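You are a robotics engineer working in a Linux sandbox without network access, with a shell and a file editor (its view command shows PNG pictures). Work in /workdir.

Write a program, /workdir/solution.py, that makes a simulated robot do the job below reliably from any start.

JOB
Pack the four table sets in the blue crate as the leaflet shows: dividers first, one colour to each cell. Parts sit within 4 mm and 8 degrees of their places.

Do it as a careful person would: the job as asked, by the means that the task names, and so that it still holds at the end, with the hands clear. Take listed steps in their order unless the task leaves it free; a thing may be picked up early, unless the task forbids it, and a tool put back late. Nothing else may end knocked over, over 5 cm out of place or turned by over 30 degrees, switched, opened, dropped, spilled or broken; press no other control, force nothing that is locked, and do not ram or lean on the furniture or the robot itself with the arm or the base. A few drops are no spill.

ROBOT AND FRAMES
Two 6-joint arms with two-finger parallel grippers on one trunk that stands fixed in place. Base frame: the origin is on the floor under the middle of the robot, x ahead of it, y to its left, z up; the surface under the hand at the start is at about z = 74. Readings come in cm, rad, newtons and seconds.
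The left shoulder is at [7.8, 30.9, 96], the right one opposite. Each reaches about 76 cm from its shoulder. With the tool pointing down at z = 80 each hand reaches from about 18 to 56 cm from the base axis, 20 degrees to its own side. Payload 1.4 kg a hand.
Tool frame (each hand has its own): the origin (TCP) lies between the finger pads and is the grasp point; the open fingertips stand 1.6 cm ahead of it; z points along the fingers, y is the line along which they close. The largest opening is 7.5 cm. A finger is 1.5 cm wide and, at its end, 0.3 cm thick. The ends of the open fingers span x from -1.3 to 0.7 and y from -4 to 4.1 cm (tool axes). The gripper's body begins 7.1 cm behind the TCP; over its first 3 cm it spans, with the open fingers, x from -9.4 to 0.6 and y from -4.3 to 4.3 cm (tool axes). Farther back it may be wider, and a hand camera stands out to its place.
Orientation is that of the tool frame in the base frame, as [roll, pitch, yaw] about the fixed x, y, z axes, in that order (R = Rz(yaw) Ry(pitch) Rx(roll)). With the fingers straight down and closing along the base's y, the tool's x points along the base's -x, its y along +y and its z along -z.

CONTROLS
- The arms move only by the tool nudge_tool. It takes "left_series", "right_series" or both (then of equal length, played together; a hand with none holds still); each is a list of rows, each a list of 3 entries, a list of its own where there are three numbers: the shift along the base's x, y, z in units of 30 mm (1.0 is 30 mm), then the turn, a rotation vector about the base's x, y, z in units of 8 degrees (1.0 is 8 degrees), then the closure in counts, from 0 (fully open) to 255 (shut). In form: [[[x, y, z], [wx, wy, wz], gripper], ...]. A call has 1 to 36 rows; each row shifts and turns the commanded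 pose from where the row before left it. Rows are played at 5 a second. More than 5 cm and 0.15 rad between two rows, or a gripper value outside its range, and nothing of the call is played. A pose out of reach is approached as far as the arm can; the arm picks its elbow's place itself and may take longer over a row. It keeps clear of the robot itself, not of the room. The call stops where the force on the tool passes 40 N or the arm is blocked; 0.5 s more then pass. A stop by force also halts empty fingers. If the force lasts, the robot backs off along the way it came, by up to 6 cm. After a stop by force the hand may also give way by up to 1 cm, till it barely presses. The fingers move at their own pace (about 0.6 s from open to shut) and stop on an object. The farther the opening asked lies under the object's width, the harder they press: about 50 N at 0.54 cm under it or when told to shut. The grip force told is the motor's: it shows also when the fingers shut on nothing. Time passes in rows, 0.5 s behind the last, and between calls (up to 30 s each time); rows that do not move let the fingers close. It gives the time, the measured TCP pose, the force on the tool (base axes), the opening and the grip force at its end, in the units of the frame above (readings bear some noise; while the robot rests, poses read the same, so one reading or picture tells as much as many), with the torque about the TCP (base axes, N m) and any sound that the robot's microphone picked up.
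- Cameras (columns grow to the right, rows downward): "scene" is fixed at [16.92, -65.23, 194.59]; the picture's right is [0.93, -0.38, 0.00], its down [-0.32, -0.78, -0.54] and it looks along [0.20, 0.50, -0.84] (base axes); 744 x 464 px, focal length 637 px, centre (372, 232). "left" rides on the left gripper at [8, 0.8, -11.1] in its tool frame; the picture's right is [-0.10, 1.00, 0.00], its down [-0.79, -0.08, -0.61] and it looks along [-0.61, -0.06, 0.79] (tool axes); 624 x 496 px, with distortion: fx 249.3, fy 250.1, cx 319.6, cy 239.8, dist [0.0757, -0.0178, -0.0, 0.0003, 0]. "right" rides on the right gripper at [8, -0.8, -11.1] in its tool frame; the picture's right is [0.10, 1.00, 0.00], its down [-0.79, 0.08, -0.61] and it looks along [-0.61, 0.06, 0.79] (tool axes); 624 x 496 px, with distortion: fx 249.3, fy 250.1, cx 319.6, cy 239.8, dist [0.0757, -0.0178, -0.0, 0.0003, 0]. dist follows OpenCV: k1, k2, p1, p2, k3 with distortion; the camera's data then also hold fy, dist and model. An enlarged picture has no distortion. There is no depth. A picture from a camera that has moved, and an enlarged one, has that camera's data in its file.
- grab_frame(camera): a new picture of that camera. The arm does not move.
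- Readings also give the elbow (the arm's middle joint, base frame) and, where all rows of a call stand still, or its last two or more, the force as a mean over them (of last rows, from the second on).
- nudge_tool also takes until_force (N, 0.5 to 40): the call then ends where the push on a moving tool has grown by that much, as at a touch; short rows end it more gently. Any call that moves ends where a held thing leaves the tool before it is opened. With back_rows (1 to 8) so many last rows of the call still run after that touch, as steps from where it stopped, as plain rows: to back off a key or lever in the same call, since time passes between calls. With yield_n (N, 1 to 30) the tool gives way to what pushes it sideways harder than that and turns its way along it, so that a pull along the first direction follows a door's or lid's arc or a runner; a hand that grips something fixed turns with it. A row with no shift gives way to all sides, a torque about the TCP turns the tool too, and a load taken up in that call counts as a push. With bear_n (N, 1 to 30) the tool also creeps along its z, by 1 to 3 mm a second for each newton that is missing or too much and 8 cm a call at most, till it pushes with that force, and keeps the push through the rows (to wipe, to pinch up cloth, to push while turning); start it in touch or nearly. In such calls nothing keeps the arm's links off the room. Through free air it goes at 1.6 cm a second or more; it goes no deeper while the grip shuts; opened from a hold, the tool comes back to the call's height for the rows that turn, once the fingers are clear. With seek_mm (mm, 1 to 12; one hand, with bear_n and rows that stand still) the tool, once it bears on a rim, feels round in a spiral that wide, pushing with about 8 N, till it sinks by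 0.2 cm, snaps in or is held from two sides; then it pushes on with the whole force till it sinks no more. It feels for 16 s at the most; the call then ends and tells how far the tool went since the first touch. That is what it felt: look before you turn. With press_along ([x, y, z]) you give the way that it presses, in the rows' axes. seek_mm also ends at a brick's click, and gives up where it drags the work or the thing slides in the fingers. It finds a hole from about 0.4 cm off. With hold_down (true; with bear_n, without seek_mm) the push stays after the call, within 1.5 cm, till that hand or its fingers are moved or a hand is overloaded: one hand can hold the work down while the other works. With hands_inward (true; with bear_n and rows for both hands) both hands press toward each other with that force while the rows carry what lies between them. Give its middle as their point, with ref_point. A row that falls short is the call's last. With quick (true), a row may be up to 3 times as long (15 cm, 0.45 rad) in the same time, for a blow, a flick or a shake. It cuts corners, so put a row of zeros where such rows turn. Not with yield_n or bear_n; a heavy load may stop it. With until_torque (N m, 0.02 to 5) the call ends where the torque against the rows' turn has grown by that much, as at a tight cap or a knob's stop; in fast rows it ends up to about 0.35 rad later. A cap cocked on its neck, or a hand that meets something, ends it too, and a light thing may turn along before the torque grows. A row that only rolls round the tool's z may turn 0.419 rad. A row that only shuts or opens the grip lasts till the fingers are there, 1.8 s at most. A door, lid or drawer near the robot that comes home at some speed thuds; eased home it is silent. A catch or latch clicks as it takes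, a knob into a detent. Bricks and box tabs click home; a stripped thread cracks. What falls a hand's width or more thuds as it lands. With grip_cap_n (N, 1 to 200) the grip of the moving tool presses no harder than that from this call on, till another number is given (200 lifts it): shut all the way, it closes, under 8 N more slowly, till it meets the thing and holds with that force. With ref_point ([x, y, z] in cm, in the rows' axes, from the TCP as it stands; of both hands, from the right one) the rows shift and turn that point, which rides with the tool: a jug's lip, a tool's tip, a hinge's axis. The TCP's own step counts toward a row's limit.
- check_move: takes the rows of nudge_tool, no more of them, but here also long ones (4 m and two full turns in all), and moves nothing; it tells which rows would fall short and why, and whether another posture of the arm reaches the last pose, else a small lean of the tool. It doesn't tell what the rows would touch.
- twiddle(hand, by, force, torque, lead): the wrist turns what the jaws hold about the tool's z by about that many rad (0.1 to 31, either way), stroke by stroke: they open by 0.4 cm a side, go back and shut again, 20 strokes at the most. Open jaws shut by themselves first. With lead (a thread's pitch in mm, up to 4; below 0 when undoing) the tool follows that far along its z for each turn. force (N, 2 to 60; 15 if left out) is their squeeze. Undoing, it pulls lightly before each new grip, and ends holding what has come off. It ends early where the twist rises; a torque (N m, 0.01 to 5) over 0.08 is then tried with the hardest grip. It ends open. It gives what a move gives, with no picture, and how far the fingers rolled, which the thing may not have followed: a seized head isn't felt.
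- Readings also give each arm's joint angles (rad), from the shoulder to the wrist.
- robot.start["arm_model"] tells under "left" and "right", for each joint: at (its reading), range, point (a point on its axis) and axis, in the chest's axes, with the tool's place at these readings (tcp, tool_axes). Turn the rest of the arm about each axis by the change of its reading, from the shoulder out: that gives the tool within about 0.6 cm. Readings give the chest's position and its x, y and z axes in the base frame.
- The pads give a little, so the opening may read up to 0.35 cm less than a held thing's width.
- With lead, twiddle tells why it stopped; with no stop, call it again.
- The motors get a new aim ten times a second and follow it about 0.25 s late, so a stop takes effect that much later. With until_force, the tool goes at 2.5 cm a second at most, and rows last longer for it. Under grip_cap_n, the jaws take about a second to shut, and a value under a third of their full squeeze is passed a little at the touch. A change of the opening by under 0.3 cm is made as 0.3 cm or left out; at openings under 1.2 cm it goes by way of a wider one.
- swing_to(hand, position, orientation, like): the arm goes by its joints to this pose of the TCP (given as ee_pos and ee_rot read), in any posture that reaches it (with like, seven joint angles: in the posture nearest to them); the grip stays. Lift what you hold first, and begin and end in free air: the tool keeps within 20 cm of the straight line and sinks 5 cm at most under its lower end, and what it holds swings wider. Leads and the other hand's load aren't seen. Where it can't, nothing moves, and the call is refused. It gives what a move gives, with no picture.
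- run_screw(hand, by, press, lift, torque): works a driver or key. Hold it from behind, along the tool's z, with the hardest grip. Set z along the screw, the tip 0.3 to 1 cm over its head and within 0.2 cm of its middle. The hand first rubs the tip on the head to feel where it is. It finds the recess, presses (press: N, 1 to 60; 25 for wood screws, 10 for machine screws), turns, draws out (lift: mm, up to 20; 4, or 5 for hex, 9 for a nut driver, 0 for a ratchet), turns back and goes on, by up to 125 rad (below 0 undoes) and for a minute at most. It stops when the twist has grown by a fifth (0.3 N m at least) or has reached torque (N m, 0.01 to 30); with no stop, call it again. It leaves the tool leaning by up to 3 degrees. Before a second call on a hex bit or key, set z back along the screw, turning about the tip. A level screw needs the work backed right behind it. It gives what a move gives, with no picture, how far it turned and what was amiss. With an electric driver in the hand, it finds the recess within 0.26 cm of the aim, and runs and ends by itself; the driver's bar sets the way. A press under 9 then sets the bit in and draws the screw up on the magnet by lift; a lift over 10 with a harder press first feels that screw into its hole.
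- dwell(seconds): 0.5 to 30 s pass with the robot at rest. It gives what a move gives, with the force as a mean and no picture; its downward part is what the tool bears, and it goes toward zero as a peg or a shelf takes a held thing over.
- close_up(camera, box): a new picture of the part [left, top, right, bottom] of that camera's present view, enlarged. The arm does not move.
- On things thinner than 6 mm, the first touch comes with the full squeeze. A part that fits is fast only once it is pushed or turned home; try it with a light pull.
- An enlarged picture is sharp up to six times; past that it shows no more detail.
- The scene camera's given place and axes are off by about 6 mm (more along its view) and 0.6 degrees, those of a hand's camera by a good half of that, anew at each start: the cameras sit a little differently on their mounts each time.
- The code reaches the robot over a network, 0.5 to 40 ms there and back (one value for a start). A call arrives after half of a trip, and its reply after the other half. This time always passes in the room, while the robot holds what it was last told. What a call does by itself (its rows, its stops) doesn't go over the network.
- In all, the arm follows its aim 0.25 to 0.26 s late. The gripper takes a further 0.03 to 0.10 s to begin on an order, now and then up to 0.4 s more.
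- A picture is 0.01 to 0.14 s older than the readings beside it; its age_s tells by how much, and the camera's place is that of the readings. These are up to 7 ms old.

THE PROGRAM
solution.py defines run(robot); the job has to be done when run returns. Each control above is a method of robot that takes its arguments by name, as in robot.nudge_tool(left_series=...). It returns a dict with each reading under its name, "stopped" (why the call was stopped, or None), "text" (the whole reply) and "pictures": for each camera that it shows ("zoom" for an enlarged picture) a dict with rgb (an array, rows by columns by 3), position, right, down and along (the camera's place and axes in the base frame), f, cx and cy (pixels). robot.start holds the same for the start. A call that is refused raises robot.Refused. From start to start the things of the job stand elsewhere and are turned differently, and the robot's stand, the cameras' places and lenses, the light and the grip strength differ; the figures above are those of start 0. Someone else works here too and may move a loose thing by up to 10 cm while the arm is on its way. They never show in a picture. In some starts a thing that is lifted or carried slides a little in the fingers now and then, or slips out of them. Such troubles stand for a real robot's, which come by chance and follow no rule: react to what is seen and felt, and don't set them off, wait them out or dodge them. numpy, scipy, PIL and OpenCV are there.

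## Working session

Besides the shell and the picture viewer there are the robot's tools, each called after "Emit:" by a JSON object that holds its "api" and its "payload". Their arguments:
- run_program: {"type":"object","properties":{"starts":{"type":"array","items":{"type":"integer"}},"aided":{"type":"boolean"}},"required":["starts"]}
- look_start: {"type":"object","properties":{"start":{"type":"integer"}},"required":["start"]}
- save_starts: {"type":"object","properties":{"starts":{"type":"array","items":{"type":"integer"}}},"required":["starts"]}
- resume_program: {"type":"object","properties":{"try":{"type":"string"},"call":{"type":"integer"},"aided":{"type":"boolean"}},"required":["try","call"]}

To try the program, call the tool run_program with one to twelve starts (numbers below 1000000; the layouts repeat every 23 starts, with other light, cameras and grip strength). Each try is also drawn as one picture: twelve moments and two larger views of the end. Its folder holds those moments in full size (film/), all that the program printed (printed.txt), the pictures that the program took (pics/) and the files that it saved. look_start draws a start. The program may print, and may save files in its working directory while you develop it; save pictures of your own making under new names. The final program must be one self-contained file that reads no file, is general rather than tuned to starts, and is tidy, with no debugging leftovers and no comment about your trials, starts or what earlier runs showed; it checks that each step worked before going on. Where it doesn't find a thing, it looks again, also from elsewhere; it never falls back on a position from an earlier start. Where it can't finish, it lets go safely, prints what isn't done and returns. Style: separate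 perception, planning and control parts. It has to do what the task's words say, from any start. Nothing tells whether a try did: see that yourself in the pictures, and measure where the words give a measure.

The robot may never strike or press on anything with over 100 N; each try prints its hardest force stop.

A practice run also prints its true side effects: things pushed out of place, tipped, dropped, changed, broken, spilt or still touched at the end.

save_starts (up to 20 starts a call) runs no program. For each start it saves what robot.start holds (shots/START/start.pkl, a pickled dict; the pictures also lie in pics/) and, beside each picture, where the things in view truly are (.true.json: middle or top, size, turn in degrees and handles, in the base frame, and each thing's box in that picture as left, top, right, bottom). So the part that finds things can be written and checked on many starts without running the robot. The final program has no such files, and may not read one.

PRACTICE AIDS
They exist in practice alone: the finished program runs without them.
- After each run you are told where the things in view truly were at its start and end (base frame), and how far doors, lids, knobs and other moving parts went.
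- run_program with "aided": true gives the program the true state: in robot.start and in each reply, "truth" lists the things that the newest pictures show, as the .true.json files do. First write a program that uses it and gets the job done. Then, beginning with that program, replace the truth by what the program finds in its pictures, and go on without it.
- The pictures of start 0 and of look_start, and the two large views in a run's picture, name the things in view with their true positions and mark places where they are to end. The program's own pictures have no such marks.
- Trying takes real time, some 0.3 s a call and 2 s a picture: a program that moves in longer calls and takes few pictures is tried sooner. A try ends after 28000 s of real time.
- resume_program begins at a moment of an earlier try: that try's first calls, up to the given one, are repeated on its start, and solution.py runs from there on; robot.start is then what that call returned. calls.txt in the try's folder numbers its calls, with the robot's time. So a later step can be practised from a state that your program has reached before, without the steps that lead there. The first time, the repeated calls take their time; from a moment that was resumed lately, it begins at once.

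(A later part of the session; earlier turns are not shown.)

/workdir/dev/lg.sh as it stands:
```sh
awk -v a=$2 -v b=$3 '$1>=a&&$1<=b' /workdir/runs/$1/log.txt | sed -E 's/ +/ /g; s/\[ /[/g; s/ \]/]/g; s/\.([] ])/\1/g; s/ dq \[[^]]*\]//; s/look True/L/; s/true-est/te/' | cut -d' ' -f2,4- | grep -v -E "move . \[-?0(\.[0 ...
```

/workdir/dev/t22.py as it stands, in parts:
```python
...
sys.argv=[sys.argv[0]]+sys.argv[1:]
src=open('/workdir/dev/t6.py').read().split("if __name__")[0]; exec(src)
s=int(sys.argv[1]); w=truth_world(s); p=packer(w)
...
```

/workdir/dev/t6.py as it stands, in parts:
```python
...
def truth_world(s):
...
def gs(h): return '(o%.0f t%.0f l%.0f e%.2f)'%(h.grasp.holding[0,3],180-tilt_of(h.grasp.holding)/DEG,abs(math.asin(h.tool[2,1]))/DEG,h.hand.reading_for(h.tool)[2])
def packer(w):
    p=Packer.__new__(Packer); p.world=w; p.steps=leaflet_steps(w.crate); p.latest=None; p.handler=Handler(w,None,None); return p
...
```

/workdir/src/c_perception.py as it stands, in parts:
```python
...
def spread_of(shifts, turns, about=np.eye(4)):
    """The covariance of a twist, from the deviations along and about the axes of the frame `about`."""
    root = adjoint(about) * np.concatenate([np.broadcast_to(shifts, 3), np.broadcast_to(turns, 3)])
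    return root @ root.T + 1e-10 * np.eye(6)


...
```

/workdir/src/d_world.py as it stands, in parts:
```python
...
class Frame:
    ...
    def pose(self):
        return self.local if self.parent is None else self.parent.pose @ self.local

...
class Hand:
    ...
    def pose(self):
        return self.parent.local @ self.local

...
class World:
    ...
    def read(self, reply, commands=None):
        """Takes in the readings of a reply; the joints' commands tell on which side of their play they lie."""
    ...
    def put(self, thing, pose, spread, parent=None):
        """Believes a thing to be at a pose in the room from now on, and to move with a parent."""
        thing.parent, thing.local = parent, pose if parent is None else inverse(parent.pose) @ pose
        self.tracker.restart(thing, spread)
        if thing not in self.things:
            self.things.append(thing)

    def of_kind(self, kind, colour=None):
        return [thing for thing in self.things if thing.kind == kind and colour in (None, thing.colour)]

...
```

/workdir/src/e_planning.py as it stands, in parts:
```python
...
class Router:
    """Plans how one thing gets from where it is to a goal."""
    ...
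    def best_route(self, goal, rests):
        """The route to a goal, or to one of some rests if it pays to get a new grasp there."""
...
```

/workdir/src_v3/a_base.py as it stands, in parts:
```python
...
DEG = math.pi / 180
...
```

```bash
cd /workdir; sh dev/lg.sh 021_start50 45 142 170
```

```text
45 look None r:81/87
46 look None s:54/58
46 FOUND 19 rdiv17 [65.7 -9.2 74.4] MISSING {}
47 move l [16.84 -26.54 -1.4] miss [-0.7 -1.4 0.3] F [0 1 4] 7.5
47 PICK ydiv15 right cost 8.0 [62.23 -9.31 74.41] off -4.9 tilt 45 lean -10 elbow 0.64
48 move r [8.43 9.23 -14.81] miss [1.7 0.3 -1.3] F [-2 -1 1] 2.42
49 L r:109/133,90/90 | d [0.1 0.1 0 -0.2 0.1 -0.2] te [0.4 -0.4 -0.4] tilt 0/0 
50 move r [0.29 0.15 -3.39] miss [-2 -0.3 -0.1] F [-12 -1 1] 2.42
52 L r:84/103,33/36 s:81/81,27/32 | d [-0.2 0.1 -0.1 -0 -0 0] te [-0.3 -1.2 -0.5] tilt 0/0 
53 move r [0.45 0.12 0.16] miss [-0.4 -0.6 0.4] F [-2 0 1] 2.42
54 move r [-0.2 -0.03 -0.65] miss [2.8 -0.1 3.1] F [-10 0 2] 2.42
55 move r [-0.09 -0.01 -0.29] miss [0.4 0 1.7] F [-8 0 3] 2.42
56 grip 0 -> 0.21 58.6
57 move r [-0.76 -0.21 6.22] miss [-0.5 -3.5 -4] F [0 0 -5] 0.2
59 L r:100/103,22/26 s:48/48,12/14 | d [0.5 -0 -0.3 -0 0.4 0] te [0.2 -3.8 0] tilt 9/10 [12.33 -18.98 1.1 12.73 -44.36 1.76]
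60 move l [-9.76 -15.72 14.99] miss [-0.5 0.6 -1.3] F [1 1 -5] 7.5
61 move r [-25.82 9.27 10.32] miss [-1.4 -2.1 -2.2] F [6 1 1] 0.2
63 L l:44/44,70/103 r:116/139,16/25 | d [-1.9 -0 1 -0 0.4 -0] te [-0.2 -0.4 -0] tilt 19/19 [-12.39 -10.43 11.74 -12.58 -35.82 12.51]
63 PICK ydiv15 left cost 2.1 [36.62 -0.86 90.75] off -10.7 tilt 8 lean 19 elbow 1.90
64 move l [7.49 -2.11 -17.15] miss [-0.5 0.1 -0.1] F [-5 6 -3] 2.21
66 L l:0/0,89/109 r:109/138,16/25 | d [-0 0 0.7 0 -0.6 0] te [-0.8 -0.1 -0.5] tilt 19/19 [-12.52 -10.43 11.9 -12.55 -35.83 12.44]
67 move l [1.1 -0.13 -3.16] miss [-0.5 0.5 -0.8] F [0 -1 4] 2.21
69 L l:14/14,66/94 s:46/46,25/35 | d [-1 -0 -0.5 -0 0.1 -0] te [0.1 -0.9 -1] tilt 19/19 [-12.65 -10.35 11.82 -12.61 -35.75 12.4]
72 move l [-0.02 0.02 -0.56] miss [0 -0.1 0.5] F [-1 0 2] 2.21
73 grip 0 -> 0.21 59.3
74 grip 1.8 -> 1.8 0.0
75 move r [-1.59 -0.01 4.67] miss [-1.2 -1.1 -2] F [0 -1 -4] 1.8
76 move r [2 -18.15 0.53] miss [-0.5 0.8 0.4] F [-6 3 -3] 7.5
76 PUT ydiv15 [0 0 0.4] cost 2.1 elbow 1.48
77 move l [14.06 23 -9.57] miss [-0.3 0.9 -2.3] F [-8 -1 0] 0.21
79 L l:123/124,27/27 r:128/151,108/119 | d [0.3 0.1 0.8 0 0.3 0] te [-0.5 -0.5 -2.3] tilt 0/0 [0.42 -12.64 1.84 0.46 12.76 2.01]
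80 move l [-0.43 -0 -1.33] miss [-1.8 0.5 -1.1] F [10 2 1] 0.21
83 L s:109/124,121/123 l:123/123,26/27 r:130/156,104/123 | d [-0.5 0.1 -0.4 0 0.1 0] te [-1.4 -1 -1.6] tilt 4/4 [-0.19 -12.72 2.04 -0.15 12.62 0.29]
85 move l [-0.35 -0.02 -1.04] miss [2.8 0.6 1.5] F [0 0 3] 0.21
88 L s:106/122,117/119 l:119/120,23/24 r:139/160,104/120 | d [0.3 0 -0 0 -0.1 0] te [-2.1 -0.8 -1.2] tilt 5/4 [0.08 -12.85 1.43 0.11 12.47 -0.58]
89 move l [-0.12 0.25 -0.45] miss [1 0.6 -1.3] F [6 0 0] 0.21
90 move l [-0.49 -0.03 -1.32] miss [4.3 -0.5 1.6] F [0 0 2] 0.21
91 move l [-0.15 -0.25 -2.57] miss [2.3 -1.1 6] F [0 0 6] 0.21
94 L s:107/121,91/94 l:76/76,0/0 r:136/168,90/92 | d [-0.1 0 0 0 -0 0] te [-2.4 -1 -1.4] tilt 1/1 [0.28 -12.6 -4.05 0.22 12.8 -4.07]
95 grip 1.8 -> 1.81 0.1
96 move l [0.02 -0 4.5] miss [1 0.1 0.6] F [0 1 -4] 1.81
98 L l:101/102,108/110 r:147/176,98/101 | d [0.5 1.5 0.3 0 -0 -0] te [-1.4 0.5 -0.3] tilt 0/0 [0.13 -12.75 -4.16 0.16 12.65 -4.18]
98 PLACED ydiv15 [1.5 -0.5 0.3] tilt 0.0 misfit 0.39 te [-1.4 0.5 -0.3] tilt 0/0
99 move l [-16.95 -16.38 13.55] miss [-0.5 1.2 -1.2] F [4 -4 2] 7.46
99 PICK rdiv17 right cost 10.8 [65.53 -9.34 74.3] off -10.4 tilt 35 lean -19 elbow 0.74
100 move r [28.47 3.74 -17.1] miss [-1.3 0.5 0.2] F [-14 -1 1] 2.49
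101 L r:65/76,71/119 | d [1 0.3 0.2 0.1 0 -0.1] te [6.5 -6.3 1.3] tilt 0/1 
102 move r [1.13 0.11 -3.44] miss [-1.4 0.7 -0.7] F [-16 -1 1] 2.49
104 L r:49/60,40/71 s:75/75,104/128 | d [0.8 0.7 0.1 0.2 0 -0] te [-0.2 -4.6 0.5] tilt 0/1 
105 move r [0.32 -0.16 0.05] miss [-0.4 -0.4 0.8] F [-11 0 1] 2.49
106 move r [-0.11 -0.01 -0.39] miss [0.8 0.2 0.7] F [-4 0 2] 2.49
107 grip 0 -> 0.34 59.0
108 move r [-1.59 0.05 6.08] miss [-3 -10.4 -19.8] F [18 0 -6] 0.2
110 L r:23/37,23/29 s:52/52,111/124 | d [-2.5 -0.2 5.1 0.1 -0.3 -0.2] te [2 -2.3 -2.5] tilt 15/16 [15.39 -20.19 0.03 14.54 -45.58 0.02]
111 move l [-1.95 -11.7 31.08] miss [-2 2.2 0.2] F [-1 -1 -5] 7.46
112 move r [-27.05 10.41 12.45] miss [-1.9 -0.7 -2.2] F [6 0 2] 0.2
114 look False l:0/0,0/82 r:119/142,25/29 | d [0.2 -0 0.2 -0 0.1 0] te [5.4 -5.2 -16.5] tilt 22/20 [-12.23 -9.73 12.4 -12.42 -35.13 12.96]
114 PICK rdiv17 left cost 0.8 [36.85 -0.28 91.24] off -5.5 tilt 22 lean 20 elbow 1.93
115 move l [4.17 -0.11 -28.63] miss [-0.1 -0.3 -0.5] F [1 1 3] 2.16
117 look False l:0/0,0/123 r:125/142,24/27 | d [0.1 -0 0.2 -0 0 0] te [6.6 -5 -16.6] tilt 22/20 [-12.35 -9.76 12.38 -12.55 -35.15 13.01]
118 move l [0.77 -0.23 -3.57] miss [-1 0.8 -0.6] F [0 0 3] 2.16
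120 look False l:0/0,0/133 s:46/46,10/59 | d [0 0 0 -0 0 -0] te [4.6 -4.7 -16.6] tilt 22/20 [-12.27 -9.78 12.37 -12.42 -35.17 13]
121 move l [0.3 -0.1 0.14] miss [-0.7 0.1 -0.6] F [0 0 1] 2.16
122 move l [-0.01 0.01 -0.34] miss [-0 -0.2 -0.4] F [-1 0 3] 2.16
123 grip 0 -> 0.0 45.2
123 SETBACK the fingers missed the red divider
125 grip 1.5 -> 1.5 0.0
126 move l [1.52 22.42 5.54] miss [-1 0.5 -0.4] F [-1 -1 3] 7.47
128 look False r:125/142,24/27 s:47/47,11/82 | d [0.2 -0 0.1 -0 0 -0] te [5.6 -4.4 -17.1] tilt 22/20 [-12.48 -9.72 12.3 -12.61 -35.11 12.97]
129 move l [-6.5 -22.54 26.95] miss [-2 1.2 -0] F [-2 2 -8] 7.47
130 move r [0.51 0.21 0.13] miss [-1.6 -0.3 0.2] F [-8 -2 -2] 0.2
132 look False l:0/0,1/92 r:134/146,24/27 | d [0.2 0 0 0 0 0] te [4.7 -3.6 -16.9] tilt 21/20 [-12.38 -9.47 12.76 -12.33 -34.86 13.08]
132 PICK rdiv17 left cost 0.8 [36.68 0.03 91.48] off -5.5 tilt 22 lean 20 elbow 1.93
133 move l [4.06 0.37 -28.24] miss [-1.8 1.2 -2.9] F [0 3 3] 2.23
135 look False l:0/0,0/121 r:135/147,23/27 | d [1.8 0.1 1.5 0 -0.5 0] te [5.3 -5.5 -18.8] tilt 21/20 [-12.37 -9.26 13.05 -12.25 -34.66 13.15]
136 move l [1.23 -0.07 -2.99] miss [0.2 0.4 0.3] F [-2 -1 3] 2.23
138 look False l:0/0,0/131 s:47/47,11/60 | d [0 -0 0 -0 -0 -0] te [5 -5.8 -18.1] tilt 22/20 [-12.32 -9.22 13.09 -12.25 -34.62 13.18]
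140 move l [-0 0 -0.37] miss [-0.2 0.3 -0.8] F [-2 0 2] 2.23
141 grip 0 -> 0.0 41.3
141 SETBACK the fingers missed the red divider
```

View /workdir/runs/021_start50/film.png

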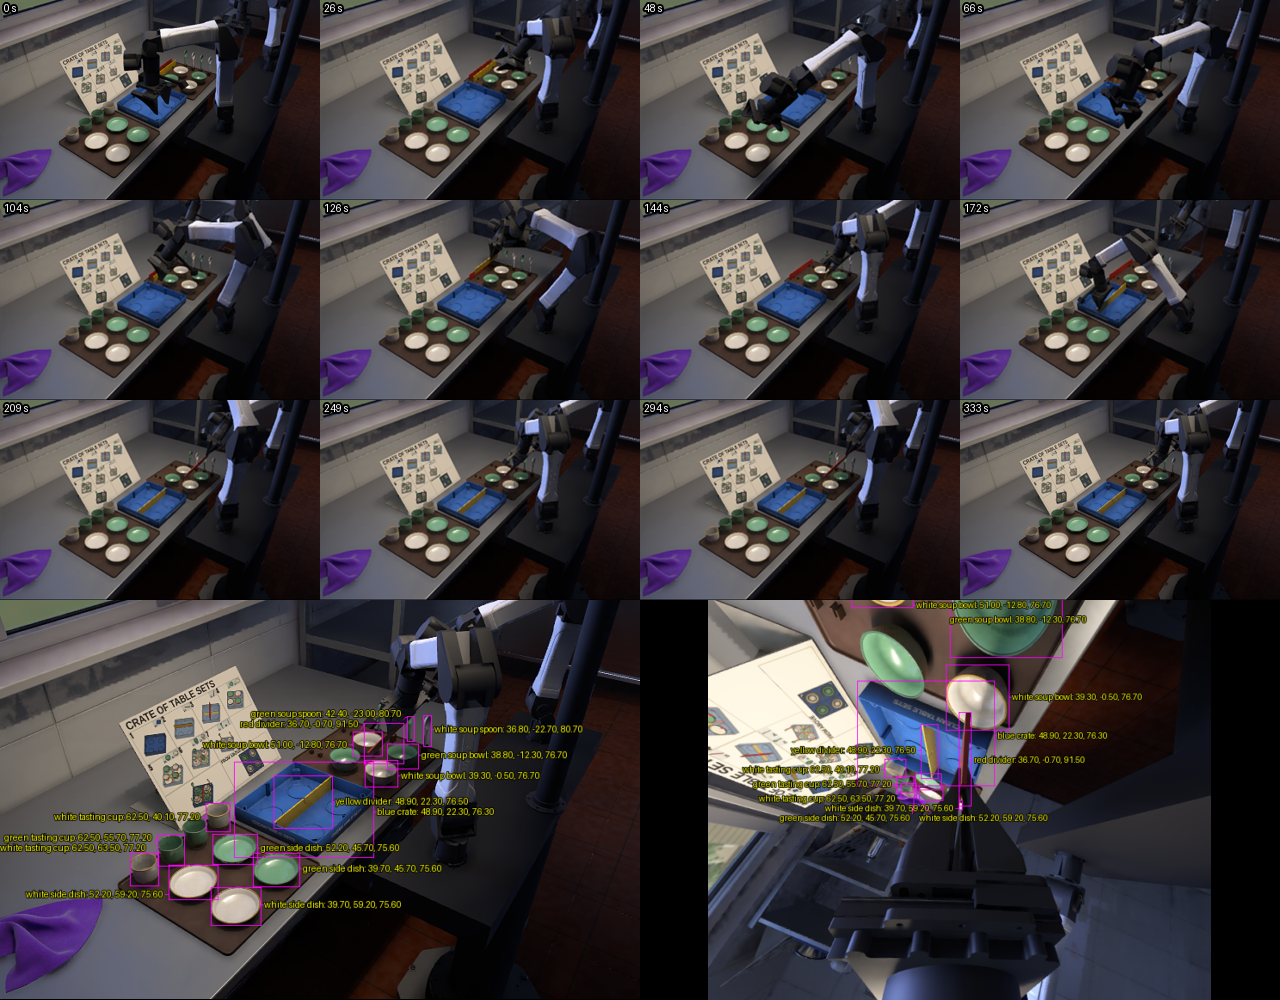

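```bash
cd /workdir; cat dev/t20.py dev/rp.py dev/h.py dev/tile.py dev/t12.py; python3 - <<'E'
import cv2,numpy as np
ims=[cv2.imread(f'/workdir/runs/021_start50/ov{n}.jpg') for n in (109,110,113,114,116,120)]
ims=[cv2.resize(i,(620,480)) for i in ims]
cv2.imwrite('/workdir/dev/a.png',np.vstack([np.hstack(ims[:3]),np.hstack(ims[3:])]))
E
```

```text
# replays a series of looks of one held thing, carrying its estimate along
exec(open('/workdir/dev/t12.py').read().split("if __name__")[0])
ims=[]
for a in sys.argv[2:]:
    run,ns,cams=a.split(':'); prev=None
    for n in ns.split(','):
        show=not n.endswith('-'); n=int(n.rstrip('-'))
        w,V,(f,T)=load(run,'w%03d'%n); p=Scout.__new__(Scout); p.world=w
        if prev: f.local=prev[0]; w.tracker.restart(f,prev[1])
        p.rig=type('R',(),{'picture':lambda s,c,*a:[v for v in V if v.camera==c][0]})()
        b=f.local; res=p.look([v.camera for v in V],f)[1]; bl=w.tracker.blocks[f]; prev=f.local,w.tracker.covariance[bl,bl]
        print(n,res,[(v.camera[0],'%d/%d'%w.agreement([v],f)) for v in V],(twist_between(inverse(f.grasp.holding) if f.holder else b,f.local)*[10,10,10,57,57,57]).round(1))
        if show: ims+=[marks(w,v,f) for v in V if v.camera[0] in cams]
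if ims: sheet(ims,int(sys.argv[1]))
exec(open('/workdir/dev/h.py').read())
class _U(pickle.Unpickler):
    def find_class(s,m,n):
        return globals()[n] if n in globals() and not m.startswith(('numpy','scipy','coll')) else super().find_class(m,n)
def load(run,name):
    run='/workdir/runs/'+run
    w,vs,extra=_U(open(f'{run}/{name}.pkl','rb')).load()
    for t in w.things: t.shape=SHAPES.get(t.kind) or DIVIDERS[t.colour]
    files=sorted(glob.glob(run+'/pics/*zoom.png'),key=lambda f:int(f.split('/')[-1].split('_')[0])); V=[]
    for k,n,cam,pose,robot in vs:
        v=View(cam,loadpic(files[k]),pose,robot); v.n=n; V.append(v)
    return w,V,extra
def overlay(w,view,k=1,gain=1.3,extra=[]):
    it=[]
    for t,P,c in [(t,t.pose,(255,0,255)) for t in w.things]+[(t,P,(0,255,255)) for t,P in extra]:
        pose=inverse(view.pose)@P
        o=visible_outline(view,t,pose,w.blockers(view,t,pose)); it.append((apply(pose,o.points),c,''))
    im=draw(view,it,k,gain); cv2.putText(im,str(getattr(view,'n','')),(5,20),0,.7,(0,255,255),2); return im
import sys,glob,json,pickle,time,os
os.environ['OMP_NUM_THREADS']='1';os.environ['OPENBLAS_NUM_THREADS']='1'
for _f in sorted(glob.glob('/workdir/src/[a-y]_*.py')): exec(compile(open(_f).read(),_f,'exec'))
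np.set_printoptions(precision=2,suppress=True,linewidth=170)
def undist(p):
    p=dict(p)
    if p.get('dist') is not None:
        K=np.array([[p['f'],0,p['cx']],[0,p['fy'],p['cy']],[0,0,1]]);K2=K.copy();K2[1,1]=p['f']
        p['rgb']=cv2.undistort(np.ascontiguousarray(p['rgb']),K,np.array(p['dist']),None,K2)
    return p
def loadpic(f):
    j=json.load(open(f[:-3]+'json')); j['rgb']=cv2.imread(f)[:,:,::-1]; return undist(j)
def draw(view,items,k=2,gain=1.3):
    im=cv2.resize(np.clip(view.rgb[:,:,::-1]*gain,0,255).astype(np.uint8),None,fx=k,fy=k,interpolation=cv2.INTER_CUBIC)
    for pts,col,txt in items:
        u=(view.project(pts)+.5)*k-.5
        for p in u: cv2.circle(im,(int(p[0]*16),int(p[1]*16)),14,col,-1,cv2.LINE_AA,4)
        if txt and len(u): cv2.putText(im,txt,tuple(u.mean(0).astype(int)),0,.45,(0,255,255),1)
    return im
def overlay(w,view,k=2,txt={},gain=1.3):
    it=[]
    for t in w.things:
        pose=inverse(w.cameras[view.camera].pose)@t.pose
        o=visible_outline(view,t,pose,w.blockers(view.camera,t,pose)); it.append((apply(pose,o.points),(255,0,255),txt.get(t,'')))
    return draw(view,it,k,gain)
def sheet(ims,nc,out='/workdir/dev/a.png'):
    H=max(i.shape[0] for i in ims);W=max(i.shape[1] for i in ims)
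    ims=[np.pad(i,((0,H-i.shape[0]),(0,W-i.shape[1]),(0,0))) for i in ims]
    while len(ims)%nc: ims.append(ims[0]*0)
    cv2.imwrite(out,np.vstack([np.hstack(ims[i:i+nc]) for i in range(0,len(ims),nc)]))
def truth_pose(t):
    kind=t['name'].split()[-1]; col=t['name'].split()[0]
    T=shift(t['centre'][0],t['centre'][1],t['foot_top_z'][0])@turn('z',(t['yaw']+(0 if kind=='divider' else 90))*DEG)
    if kind=='spoon': T=T@shift(-.35)
    return kind,col,T
import sys,cv2,numpy as np
out=sys.argv[1]; nc=int(sys.argv[2]); sc=float(sys.argv[3])
ims=[cv2.imread(f) for f in sys.argv[4:]]
H=max(i.shape[0] for i in ims);W=max(i.shape[1] for i in ims)
o=[]
for f,i in zip(sys.argv[4:],ims):
    c=np.zeros((H,W,3),np.uint8);c[:i.shape[0],:i.shape[1]]=i
    if sc!=1:c=cv2.resize(c,None,fx=sc,fy=sc,interpolation=cv2.INTER_AREA if sc<1 else cv2.INTER_CUBIC)
    cv2.putText(c,f.split('/')[-1][:-4],(3,14),0,0.45,(0,255,255),1)
    o.append(c)
while len(o)%nc:o.append(np.zeros_like(o[0]))
cv2.imwrite(out,np.vstack([np.hstack(o[i:i+nc]) for i in range(0,len(o),nc)]))
exec(open('/workdir/dev/rp.py').read())
def marks(w,v,t,k=float(os.environ.get("K",1.5)),pad=int(os.environ.get('PAD',25))):
    v.pose=w.cameras[v.camera].pose; pose=inverse(v.pose)@t.pose
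    P,N,L=visible_outline(v,t,pose,w.blockers(v,t,pose)); seen,ac=apply(pose,P),N@pose[:2,:3].T
    if len(P)<3: return np.zeros((10,10,3),np.uint8)
    sc=v.focal/(seen[:,2]*np.linalg.norm(ac,axis=1)); off=np.arange(-12,12.1,.5)
    ev,ex=Profiles(v,v.project(seen),unit(ac),sc,off).edges(t,L)
    ok=(ev*(abs(off)<2.5*np.hypot(.5,.025*sc)[:,None]+.5)).max(1)>.23
    im=draw(v,[(seen[ok],(0,255,0),''),(seen[~ok],(255,0,255),'')],k)
    u=v.project(seen)*k; a=np.maximum(u.min(0)-pad,0).astype(int); b=(u.max(0)+pad).astype(int)
    return im[a[1]:b[1],a[0]:b[0]]
def redo(run,n):
    w,V,(f,T)=load(run,'w%03d'%n); p=Scout.__new__(Scout); p.world=w
    p.rig=type('R',(),{'picture':lambda s,c,*a:[v for v in V if v.camera==c][0]})()
    p.look([v.camera for v in V],f); return w,V,f,T
if __name__=='__main__':
    ims=[]
    for a in sys.argv[2:]:
        run,n,cams=a.split(':'); w,V,f,T=redo(run,int(n))
        ims+=[marks(w,v,f) for v in V if v.camera[0] in cams]
    sheet(ims,int(sys.argv[1]))
```

View /workdir/dev/a.png

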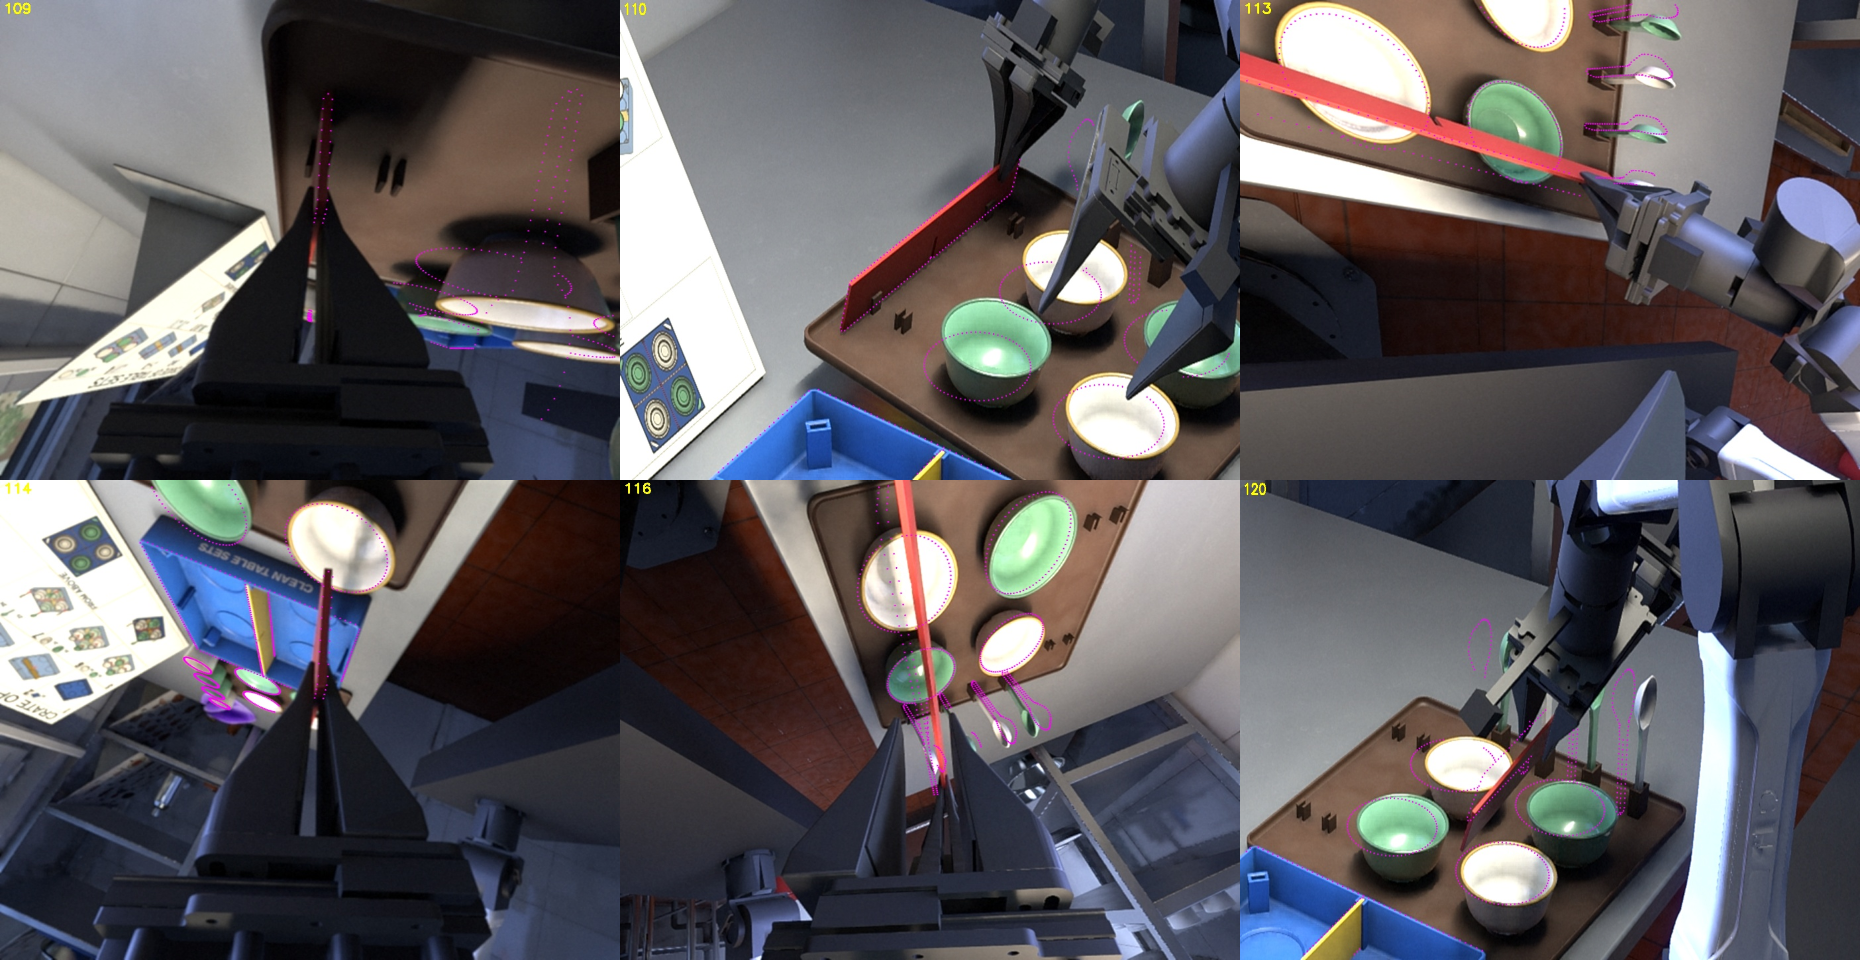

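```bash
cd /workdir; for f in runs/0*/log.txt; do awk -v f=$f '/PICK .div/&&/lean/{l=$0; p=1} p==1&&/grip 0 /{g=$0; p=2; next} p==2&&/move/{split(l,a,"cost"); sub(/dq \[[^]]*\]/,"",$0); split($0,b,"miss"); split(g,c,"->"); print substr(f,6,11), a[2], "|", c[2], "|", b[2]; p=0}' $f; done | grep " 74\." | sed -E 's/ +/ /g' | cut -c1-170
cat > dev/t23.py <<'E'
src=open('/workdir/dev/t6.py').read().split("if __name__")[0]; exec(src)
for s in map(int,sys.argv[1:]):
    w=truth_world(s); p=packer(w); o=''
    for st in p.steps[:2]:
        g=st[0]; t=w.of_kind('divider',g.colour)[0]; c=Router(w,t).best_route(g,[])
        o+=' | %s yaw %.0f %s%.1f%s'%(t.pose[:2,3].round(1),math.atan2(t.pose[1,0],t.pose[0,0])/DEG,c.take.hand.name[0],c.cost,gs(c.take))+'H'*(c.put.hand is not c.take.hand)
        w.put(t,g.pose,spread_of(.1,.01),w.crate)
    print(s,w.crate.pose[:2,3].round(1),o,flush=True)
E
(python3 dev/t23.py $(seq 0 11) > /tmp/a.txt 2>&1 &) ; python3 dev/t23.py $(seq 12 22) > /tmp/b.txt 2>&1; sleep 15; cat /tmp/a.txt /tmp/b.txt
```

```text
015_start1/ 1.3 [56.48 -3.53 74.4 ] off -3.0 tilt 22 lean 20 elbow 1.02 | 0.55 14.3 | [ -3.5 3.2 -15.4] F [ 1 -1 -8] 0.53
015_start1/ 1.5 [59.12 -3.32 74.4 ] off -3.0 tilt 22 lean 26 elbow 1.05 | 0.81 10.1 | [ -3.6 2.4 -12.7] F [ 6 -5 -8] 0.55
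015_start3/ 0.0 [ 51.5 -22.74 74.4 ] off -3.2 tilt 8 lean 0 elbow 1.28 | 0.21 59.7 | [1.8 0.7 4.6] F [ 2 1 -4] 0.21
015_start3/ 0.4 [ 54.82 -22.96 74.35] off -3.0 tilt 22 lean -6 elbow 1.25 | 0.27 12.9 | [ 2.1 -0.1 2.4] F [ 2 0 -3] 0.27
016_start12 1.6 [ 57.47 -14.77 74.4 ] off -5.2 tilt 35 lean -5 elbow 1.11 | 0.21 60.3 | [-0.7 0.3 -2. ] F [ 0 0 -5] 0.21
016_start12 1.7 [ 60.89 -14.81 74.4 ] off -4.9 tilt 45 lean -10 elbow 0.96 | 0.21 60.1 | [-2.4 -0.5 -5.9] F [ 1 1 -6] 0.29
017_start12 1.5 [ 57.96 -14.15 74.41] off -5.2 tilt 35 lean -2 elbow 0.94 | 0.21 60.2 | [-1. -0.3 -0.7] F [ 4 0 -3] 0.21
017_start12 2.5 [ 61.3 -14.18 74.4 ] off -4.9 tilt 45 lean -8 elbow 0.85 | 0.21 60.5 | [-1.6 -1.6 -4.1] F [-1 0 -4] 0.21
017_start7/ 6.4 [61.29 -4.67 74.41] off -7.4 tilt 45 lean -7 elbow 0.77 | 0.2 60.2 | [-2.8 -0.8 -1.4] F [-3 0 -3] 0.2
017_start7/ 8.1 [64.44 -4.74 74.34] off -10.2 tilt 45 lean -15 elbow 0.79 | 0.28 60.1 | [ 0. -5.3 1. ] F [ 8 0 -1] 0.2
017_start7/ 0.0 [49.31 26.2 74.47] off 1.8 tilt 8 lean -3 elbow 1.32 | 0.22 60.5 | [ 1.8 -1.4 6.9] F [-2 -2 -4] 0.2
018_start13 1.6 [55.8 -9.31 74.43] off -9.9 tilt 45 lean -2 elbow 0.98 | 0.19 50.4 | [-1.5 -1.6 -3. ] F [-1 0 -4] 0.19
018_start13 2.8 [59.17 -9.19 74.32] off -9.9 tilt 45 lean -8 elbow 0.87 | 0.21 50.3 | [-1.9 -3. -6. ] F [-1 0 -3] 0.21
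018_start2/ 3.1 [ 60.72 -26.81 74.4 ] off -2.7 tilt 35 lean -10 elbow 0.90 | 0.23 50.3 | [-1.4 -3.9 -2.2] F [ 9 -1 -1] 0.21
018_start2/ 5.2 [ 63.95 -26.99 74.4 ] off -5.5 tilt 22 lean -14 elbow 0.80 | 0.23 49.7 | [ 2.2 -2.4 6.1] F [10 -2 0] 0.21
019_start2/ 3.2 [ 60.49 -26.61 74.43] off -2.7 tilt 35 lean -9 elbow 0.91 | 0.23 50.3 | [ 2.9 -2.9 6.8] F [ 2 0 -3] 0.21
019_start2/ 5.4 [ 63.82 -26.85 74.28] off -5.5 tilt 22 lean -13 elbow 0.79 | 0.25 49.6 | [ 1.6 -2. 4.6] F [ 5 -2 -2] 0.21
019_start4/ 7.4 [61.87 -9.54 74.49] off -4.9 tilt 45 lean -10 elbow 0.66 | 0.2 59.2 | [ 2.2 -2.6 3.5] F [14 0 -1] 0.2
019_start4/ 9.3 [65.28 -9.66 74.24] off -10.4 tilt 35 lean -18 elbow 0.69 | 0.34 58.9 | [-3.1 0.9 5.7] F [ 2 0 -2] 0.2
021_start50 8.0 [62.23 -9.31 74.41] off -4.9 tilt 45 lean -10 elbow 0.64 | 0.21 58.6 | [-0.5 -3.5 -4. ] F [ 0 0 -5] 0.2
021_start50 10.8 [65.53 -9.34 74.3 ] off -10.4 tilt 35 lean -19 elbow 0.74 | 0.34 59.0 | [ -3. -10.4 -19.8] F [18 0 -6] 0.2
021_start54 0.1 [ 54.95 -20.76 74.41] off -3.0 tilt 22 lean 0 elbow 1.13 | 0.22 51.3 | [-2. -1.1 -3.3] F [-15 -1 -1] 0.18
021_start54 0.8 [ 58.25 -20.55 74.38] off -3.0 tilt 22 lean -5 elbow 1.02 | 0.18 50.8 | [-0.4 -1.4 -0.4] F [ 0 -1 -5] 0.18
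0 [44.5 12. ]  | [ 56.5 -19. ] yaw -90 r1.8(o-5 t22 l2 e1.02) | [ 59.8 -19. ] yaw -90 r3.4(o-3 t35 l7 e0.91)
1 [44.5 27. ]  | [56.5 -4. ] yaw -90 r3.8(o-10 t45 l0 e0.98)H | [59.8 -4. ] yaw -90 r5.0(o-10 t45 l7 e0.93)H
2 [51.2  6.9]  | [ 60.9 -25.5] yaw -91 r6.7(o-3 t35 l10 e0.83) | [ 64.2 -25.5] yaw -91 r10.7(o-8 t22 l15 e0.67)
3 [39.5  7. ]  | [ 51.5 -24. ] yaw -90 r0.2(o-3 t8 l0 e1.33) | [ 54.8 -24. ] yaw -90 r0.6(o-3 t8 l2 e1.15)
4 [48.9 22.3]  | [62.  -9.1] yaw -89 r10.4(o-5 t45 l10 e0.72)H | [65.3 -9.1] yaw -89 r14.7(o-10 t35 l18 e0.67)H
5 [49.5 22. ]  | [ 60.8 -10.1] yaw -91 r7.6(o-5 t45 l7 e0.85)H | [ 64.1 -10.1] yaw -91 r10.5(o-10 t35 l15 e0.81)H
6 [44.5  7. ]  | [ 56.3 -23.8] yaw -90 r0.9(o-3 t22 l2 e1.03) | [ 59.6 -23.8] yaw -90 r2.4(o-3 t22 l7 e0.92)
7 [49.5 27. ]  | [61.6 -3.9] yaw -91 r8.6(o-10 t45 l7 e0.75)H | [64.9 -3.9] yaw -91 r12.1(o-10 t45 l15 e0.68)H
8 [40.9 12. ]  | [ 55.9 -20.6] yaw -93 r0.7(o-3 t22 l2 e1.11) | [ 59.2 -20.8] yaw -93 r2.4(o-5 t22 l5 e0.90)
9 [43.6 11.9]  | [ 54.7 -19.4] yaw -90 r1.2(o-5 t22 l0 e1.09) | [ 58.  -19.4] yaw -90 r2.4(o-3 t35 l5 e0.99)
10 [49.5  7. ]  | [ 62.8 -23.8] yaw -90 r8.3(o-3 t35 l12 e0.71) | [ 66.1 -23.8] yaw -90 r13.7(o-5 t22 l20 e0.76)
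11 [49.5 27. ]  | [61.2 -4.4] yaw -90 r8.7(o-10 t45 l7 e0.75)H | [64.5 -4.4] yaw -90 r12.1(o-10 t45 l15 e0.68)H
12 [44.5 17. ]  | [ 57.1 -14.8] yaw -92 r3.6(o-5 t35 l2 e1.04) | [ 60.4 -14.9] yaw -92 r5.2(o-5 t45 l7 e0.92)
13 [44.5 22. ]  | [56.2 -8.9] yaw -88 r4.1(o-10 t45 l2 e1.00)H | [59.5 -8.8] yaw -88 r5.5(o-10 t45 l7 e0.84)H
14 [49.5 12. ]  | [ 61.5 -19. ] yaw -90 r8.9(o-5 t35 l10 e0.80) | [ 64.8 -19. ] yaw -90 r12.2(o-5 t35 l18 e0.77)
15 [42.9 21.7]  | [57.  -9.6] yaw -89 r4.3(o-10 t45 l2 e0.95)H | [60.3 -9.6] yaw -89 r6.1(o-10 t45 l7 e0.78)H
16 [54.4 26.9]  | [60.3 -5. ] yaw -91 r6.8(o-10 t45 l5 e0.81)H | [63.6 -5.1] yaw -91 r9.2(o-10 t45 l12 e0.74)H
17 [49.2 16.9]  | [ 56.6 -14.6] yaw -90 r4.4(o-10 t35 l2 e1.00)H | [ 59.9 -14.6] yaw -90 r5.6(o-10 t35 l7 e0.86)H
18 [39.5 12. ]  | [ 52.2 -18.8] yaw -88 r0.6(o-3 t22 l0 e1.27) | [ 55.5 -18.7] yaw -88 r0.8(o-3 t22 l2 e1.08)
19 [44.5 17. ]  | [ 56.7 -14.3] yaw -91 r3.4(o-5 t35 l2 e1.05) | [ 60.  -14.4] yaw -91 r5.2(o-5 t45 l7 e0.93)
20 [49.5 22. ]  | [61.5 -9. ] yaw -90 r9.0(o-5 t45 l10 e0.84)H | [64.8 -9. ] yaw -90 r12.8(o-10 t35 l18 e0.80)H
21 [44.5 27. ]  | [55.2 -5.1] yaw -91 r3.5(o-10 t45 l0 e1.15)H | [58.5 -5.2] yaw -91 r4.1(o-10 t45 l2 e0.91)H
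22 [44.5 22. ]  | [56.5 -9. ] yaw -90 r4.0(o-10 t45 l0 e0.95)H | [59.8 -9. ] yaw -90 r5.1(o-10 t45 l7 e0.91)H
```

```bash
cd /workdir; sh dev/lg.sh 021_start54 156 173 170; grep -E "PICK gdis" runs/021_start54/log.txt; sh dev/lg.sh 021_start54 242 264 170;  sh dev/lg.sh 021_start54 292 313 170; python3 - <<'E'
import cv2,numpy as np
ims=[cv2.imread(f'/workdir/runs/021_start54/ov{n}.jpg') for n in (159,160,164)]
ims=[cv2.resize(i,(620,480)) for i in ims]
cv2.imwrite('/workdir/dev/a.png',np.hstack(ims))
E
```

```text
156 L l:60/60,68/68 r:74/74,72/72 | d [-0.6 0.6 -0.1 0.1 0 0] te [0.2 0.2 0.5] tilt 0/0 
156 PLACED gdis2 [-0.8 -0 -0.1] tilt 0.1 misfit 0.20 te [0.2 0.2 0.5] tilt 0/0
157 move r [-17.99 -20.38 4.06] miss [-0.3 -0.9 -1.8] F [4 -2 2] 7.47
157 PICK gdis0 left cost 0.1 [46.15 35.65 74.38] off -0.5 tilt 33 lean -33 elbow 1.46
158 move l [1.42 21.57 -3.29] miss [0.4 -1.3 -0.6] F [-8 -7 0] 1.89
159 look False l:64/70,0/65 | d [0 -0 0 0 0 -0] 
162 look False s:89/90,0/72 l:67/70,0/65 r:162/162,0/31 | d [0.2 0.1 -0.1 -0 0 -0] 
162 SETBACK the green dish is not where it was
164 move l [-0.92 3.37 5.48] miss [0.9 0.3 3.8] F [-1 -1 -4] 1.89
165 move r [-10.29 -34.6 -1.42] miss [1.7 -0.2 -4] F [-1 4 -4] 7.47
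166 move l [-4.13 -17.66 11.59] miss [0.2 -0.6 -0.8] F [5 -2 1] 7.44
167 look None l:34/35
168 move l [4.4 3.79 -1.97] miss [-0.1 -1.1 0.6] F [-10 0 -4] 7.44
169 look None l:49/57
170 move l [-5.26 0.59 -0.89] miss [-0.3 0.2 0.2] F [7 1 2] 7.44
171 look None l:65/68
172 look None s:99/100
172 FOUND 19 gdis18 [36.7 34.7 74.4] MISSING {}
173 move r [20.82 49.14 8.4] miss [-1.5 -1.4 1.6] F [-5 -2 -2] 7.47
173 PICK wdis4 left cost 0.1 [33.67 49.15 74.38] off -0.5 tilt 33 lean -33 elbow 1.65
 135  237.6 PICK gdis2 left cost 0.2 [33.62 35.66 74.38] off -0.5 tilt 33 lean -33 elbow 1.80
 157  271.9 PICK gdis0 left cost 0.1 [46.15 35.65 74.38] off -0.5 tilt 33 lean -33 elbow 1.46
 219  378.2 PICK gdis18 left cost 0.1 [36.67 34.73 74.41] off -0.5 tilt 33 lean -33 elbow 1.93
242 move l [-10.76 28.45 9.01] miss [-2.3 -0.7 -0.1] F [5 4 2] 7.51
242 PICK gbow7 right cost 0.0 [32.65 -21.81 74.37] off -0.7 tilt 15 lean -14 elbow 2.03
243 move r [3.01 4.14 -19.73] miss [-1.6 -0.8 -0.3] F [-4 -4 0] 1.89
244 L r:35/35,65/65 | d [0.4 0.9 -0 0 0 -0] te [-0.3 -1.2 0.5] tilt 0/0 
245 move r [-0.1 -0.6 -3.59] miss [0.2 0.8 0.9] F [0 1 4] 1.89
246 L r:40/48,55/60 | d [0.2 0 -0 0 -0 0] te [-0 -1.3 0.5] tilt 0/0 
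248 move r [-0.28 -0.16 -0.54] miss [0.4 0.2 0.6] F [-1 0 4] 1.89
249 grip 0 -> 0.44 51.1
250 move r [-0.01 -0.04 6.34] miss [-0.4 0.7 -1] F [-1 0 -5] 0.44
250 PUT gbow7 [-6.47 -6.47 0.9] cost 0.0 elbow 1.31
251 move r [-3.32 24.97 1.91] miss [-3.5 -0.1 -2.8] F [-5 -11 -2] 0.44
252 L r:134/137,54/55 | d [2.7 -0.9 -5.3 1.1 -2.4 0.5] te [-4.4 -1.5 4.5] tilt 2/3 
253 move r [-0.08 0.35 -5.42] miss [-2.4 0.5 -2.6] F [1 1 2] 0.44
256 L s:90/90,53/57 l:139/145,22/25 r:105/105,58/59 | d [-2.6 2.7 2.7 0.7 0.8 -0.2] te [-1 -0.7 1.8] tilt 3/2 
257 move r [0.66 0.44 0.05] miss [-0.6 1.3 -0.7] F [0 -1 2] 0.44
259 move r [-0.14 -0.29 -0.92] miss [-0.9 -1 -1.1] F [0 0 3] 0.44
260 grip 1.5 -> 1.44 0.0
261 move r [-1.05 0.51 4.35] miss [1.4 2.2 5.2] F [0 -2 -4] 1.44
263 L l:152/158,65/68 r:124/125,67/67 | d [-1.5 2.6 -0.1 -0.2 -0.1 -0] te [-0.3 -0.1 -0.5] tilt 0/0 
263 PLACED gbow7 [-3 0 -0.1] tilt 0.2 misfit 0.78 te [-0.3 -0.1 -0.5] tilt 0/0
263 PICK gbow7 right cost 0.0 [33.13 5.36 74.96] off 0.7 tilt 15 lean 14 elbow 1.31
264 move r [8.64 -7.13 -1.1] miss [1.1 0.8 4.1] F [8 8 -1] 1.96
292 move r [-4.97 -17.24 33.53] miss [-0 -0.1 -0.3] F [4 0 5] 7.47
292 PICK gbow10 left cost 0.0 [45.48 -10.57 74.42] off -0.7 tilt 15 lean -14 elbow 1.17
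293 move l [16.26 -44.62 -9.1] miss [-0.4 -1.2 1] F [-7 7 0] 1.92
294 L l:33/36,62/62 | d [-0.3 -0.1 -0 -0 0 0] 
295 move l [0.43 -0.68 -3.61] miss [1.5 -0.8 -0.4] F [-9 9 1] 1.92
296 L l:38/40,58/58 | d [-0.2 0 -0 -0 0 0] 
298 move l [-0.09 0.08 -0.37] miss [-0.1 -0.2 -1.7] F [-7 6 2] 1.92
299 grip 0 -> 0.52 51.2
300 move l [-0.1 0.18 6.53] miss [-0.7 2.3 0] F [0 0 -5] 0.52
300 PUT gbow10 [6.47 6.47 0.9] cost 0.0 elbow 1.57
301 move l [3.22 30.52 -0.12] miss [-0.5 1.4 -0.3] F [11 -1 -1] 0.52
302 L l:57/65,55/55 | d [0.7 0.5 -2.6 0.5 0 0.3] 
303 move l [0.03 0.06 -5.38] miss [-1.2 0.5 -1.4] F [0 0 2] 0.52
306 L s:65/66,62/62 l:42/63,54/56 r:84/84,63/63 | d [-1.3 1.2 1.3 0.2 0.4 -0.1] 
307 move l [0.68 -0.25 0.04] miss [-0.6 -1.2 -0.2] F [0 0 2] 0.52
309 move l [-0.39 0.03 -0.95] miss [0.6 0.5 0.5] F [-1 0 3] 0.52
310 grip 1.5 -> 1.52 0.2
311 move l [-0.01 1.14 4.35] miss [0 -0.1 2.2] F [-1 -2 -4] 1.52
313 L l:76/78,64/64 r:93/93,72/72 | d [2.5 1.8 0.2 -0.2 0.3 -0] 
313 PLACED gbow10 [2.4 1.8 0.2] tilt 0.4 misfit 0.79 
313 PICK gbow10 left cost 0.0 [46.41 18.66 74.94] off -0.7 tilt 15 lean -14 elbow 1.97[ WARN:0@0.015] global loadsave.cpp:275 findDecoder imread_('/workdir/runs/021_start54/ov164.jpg'): can't open/read file: check file path/integrity
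Traceback (most recent call last):
  File "<stdin>", line 3, in <module>
cv2.error: OpenCV(4.12.0) /io/opencv/modules/imgproc/src/resize.cpp:4208: error: (-215:Assertion failed) !ssize.empty() in function 'resize'
```

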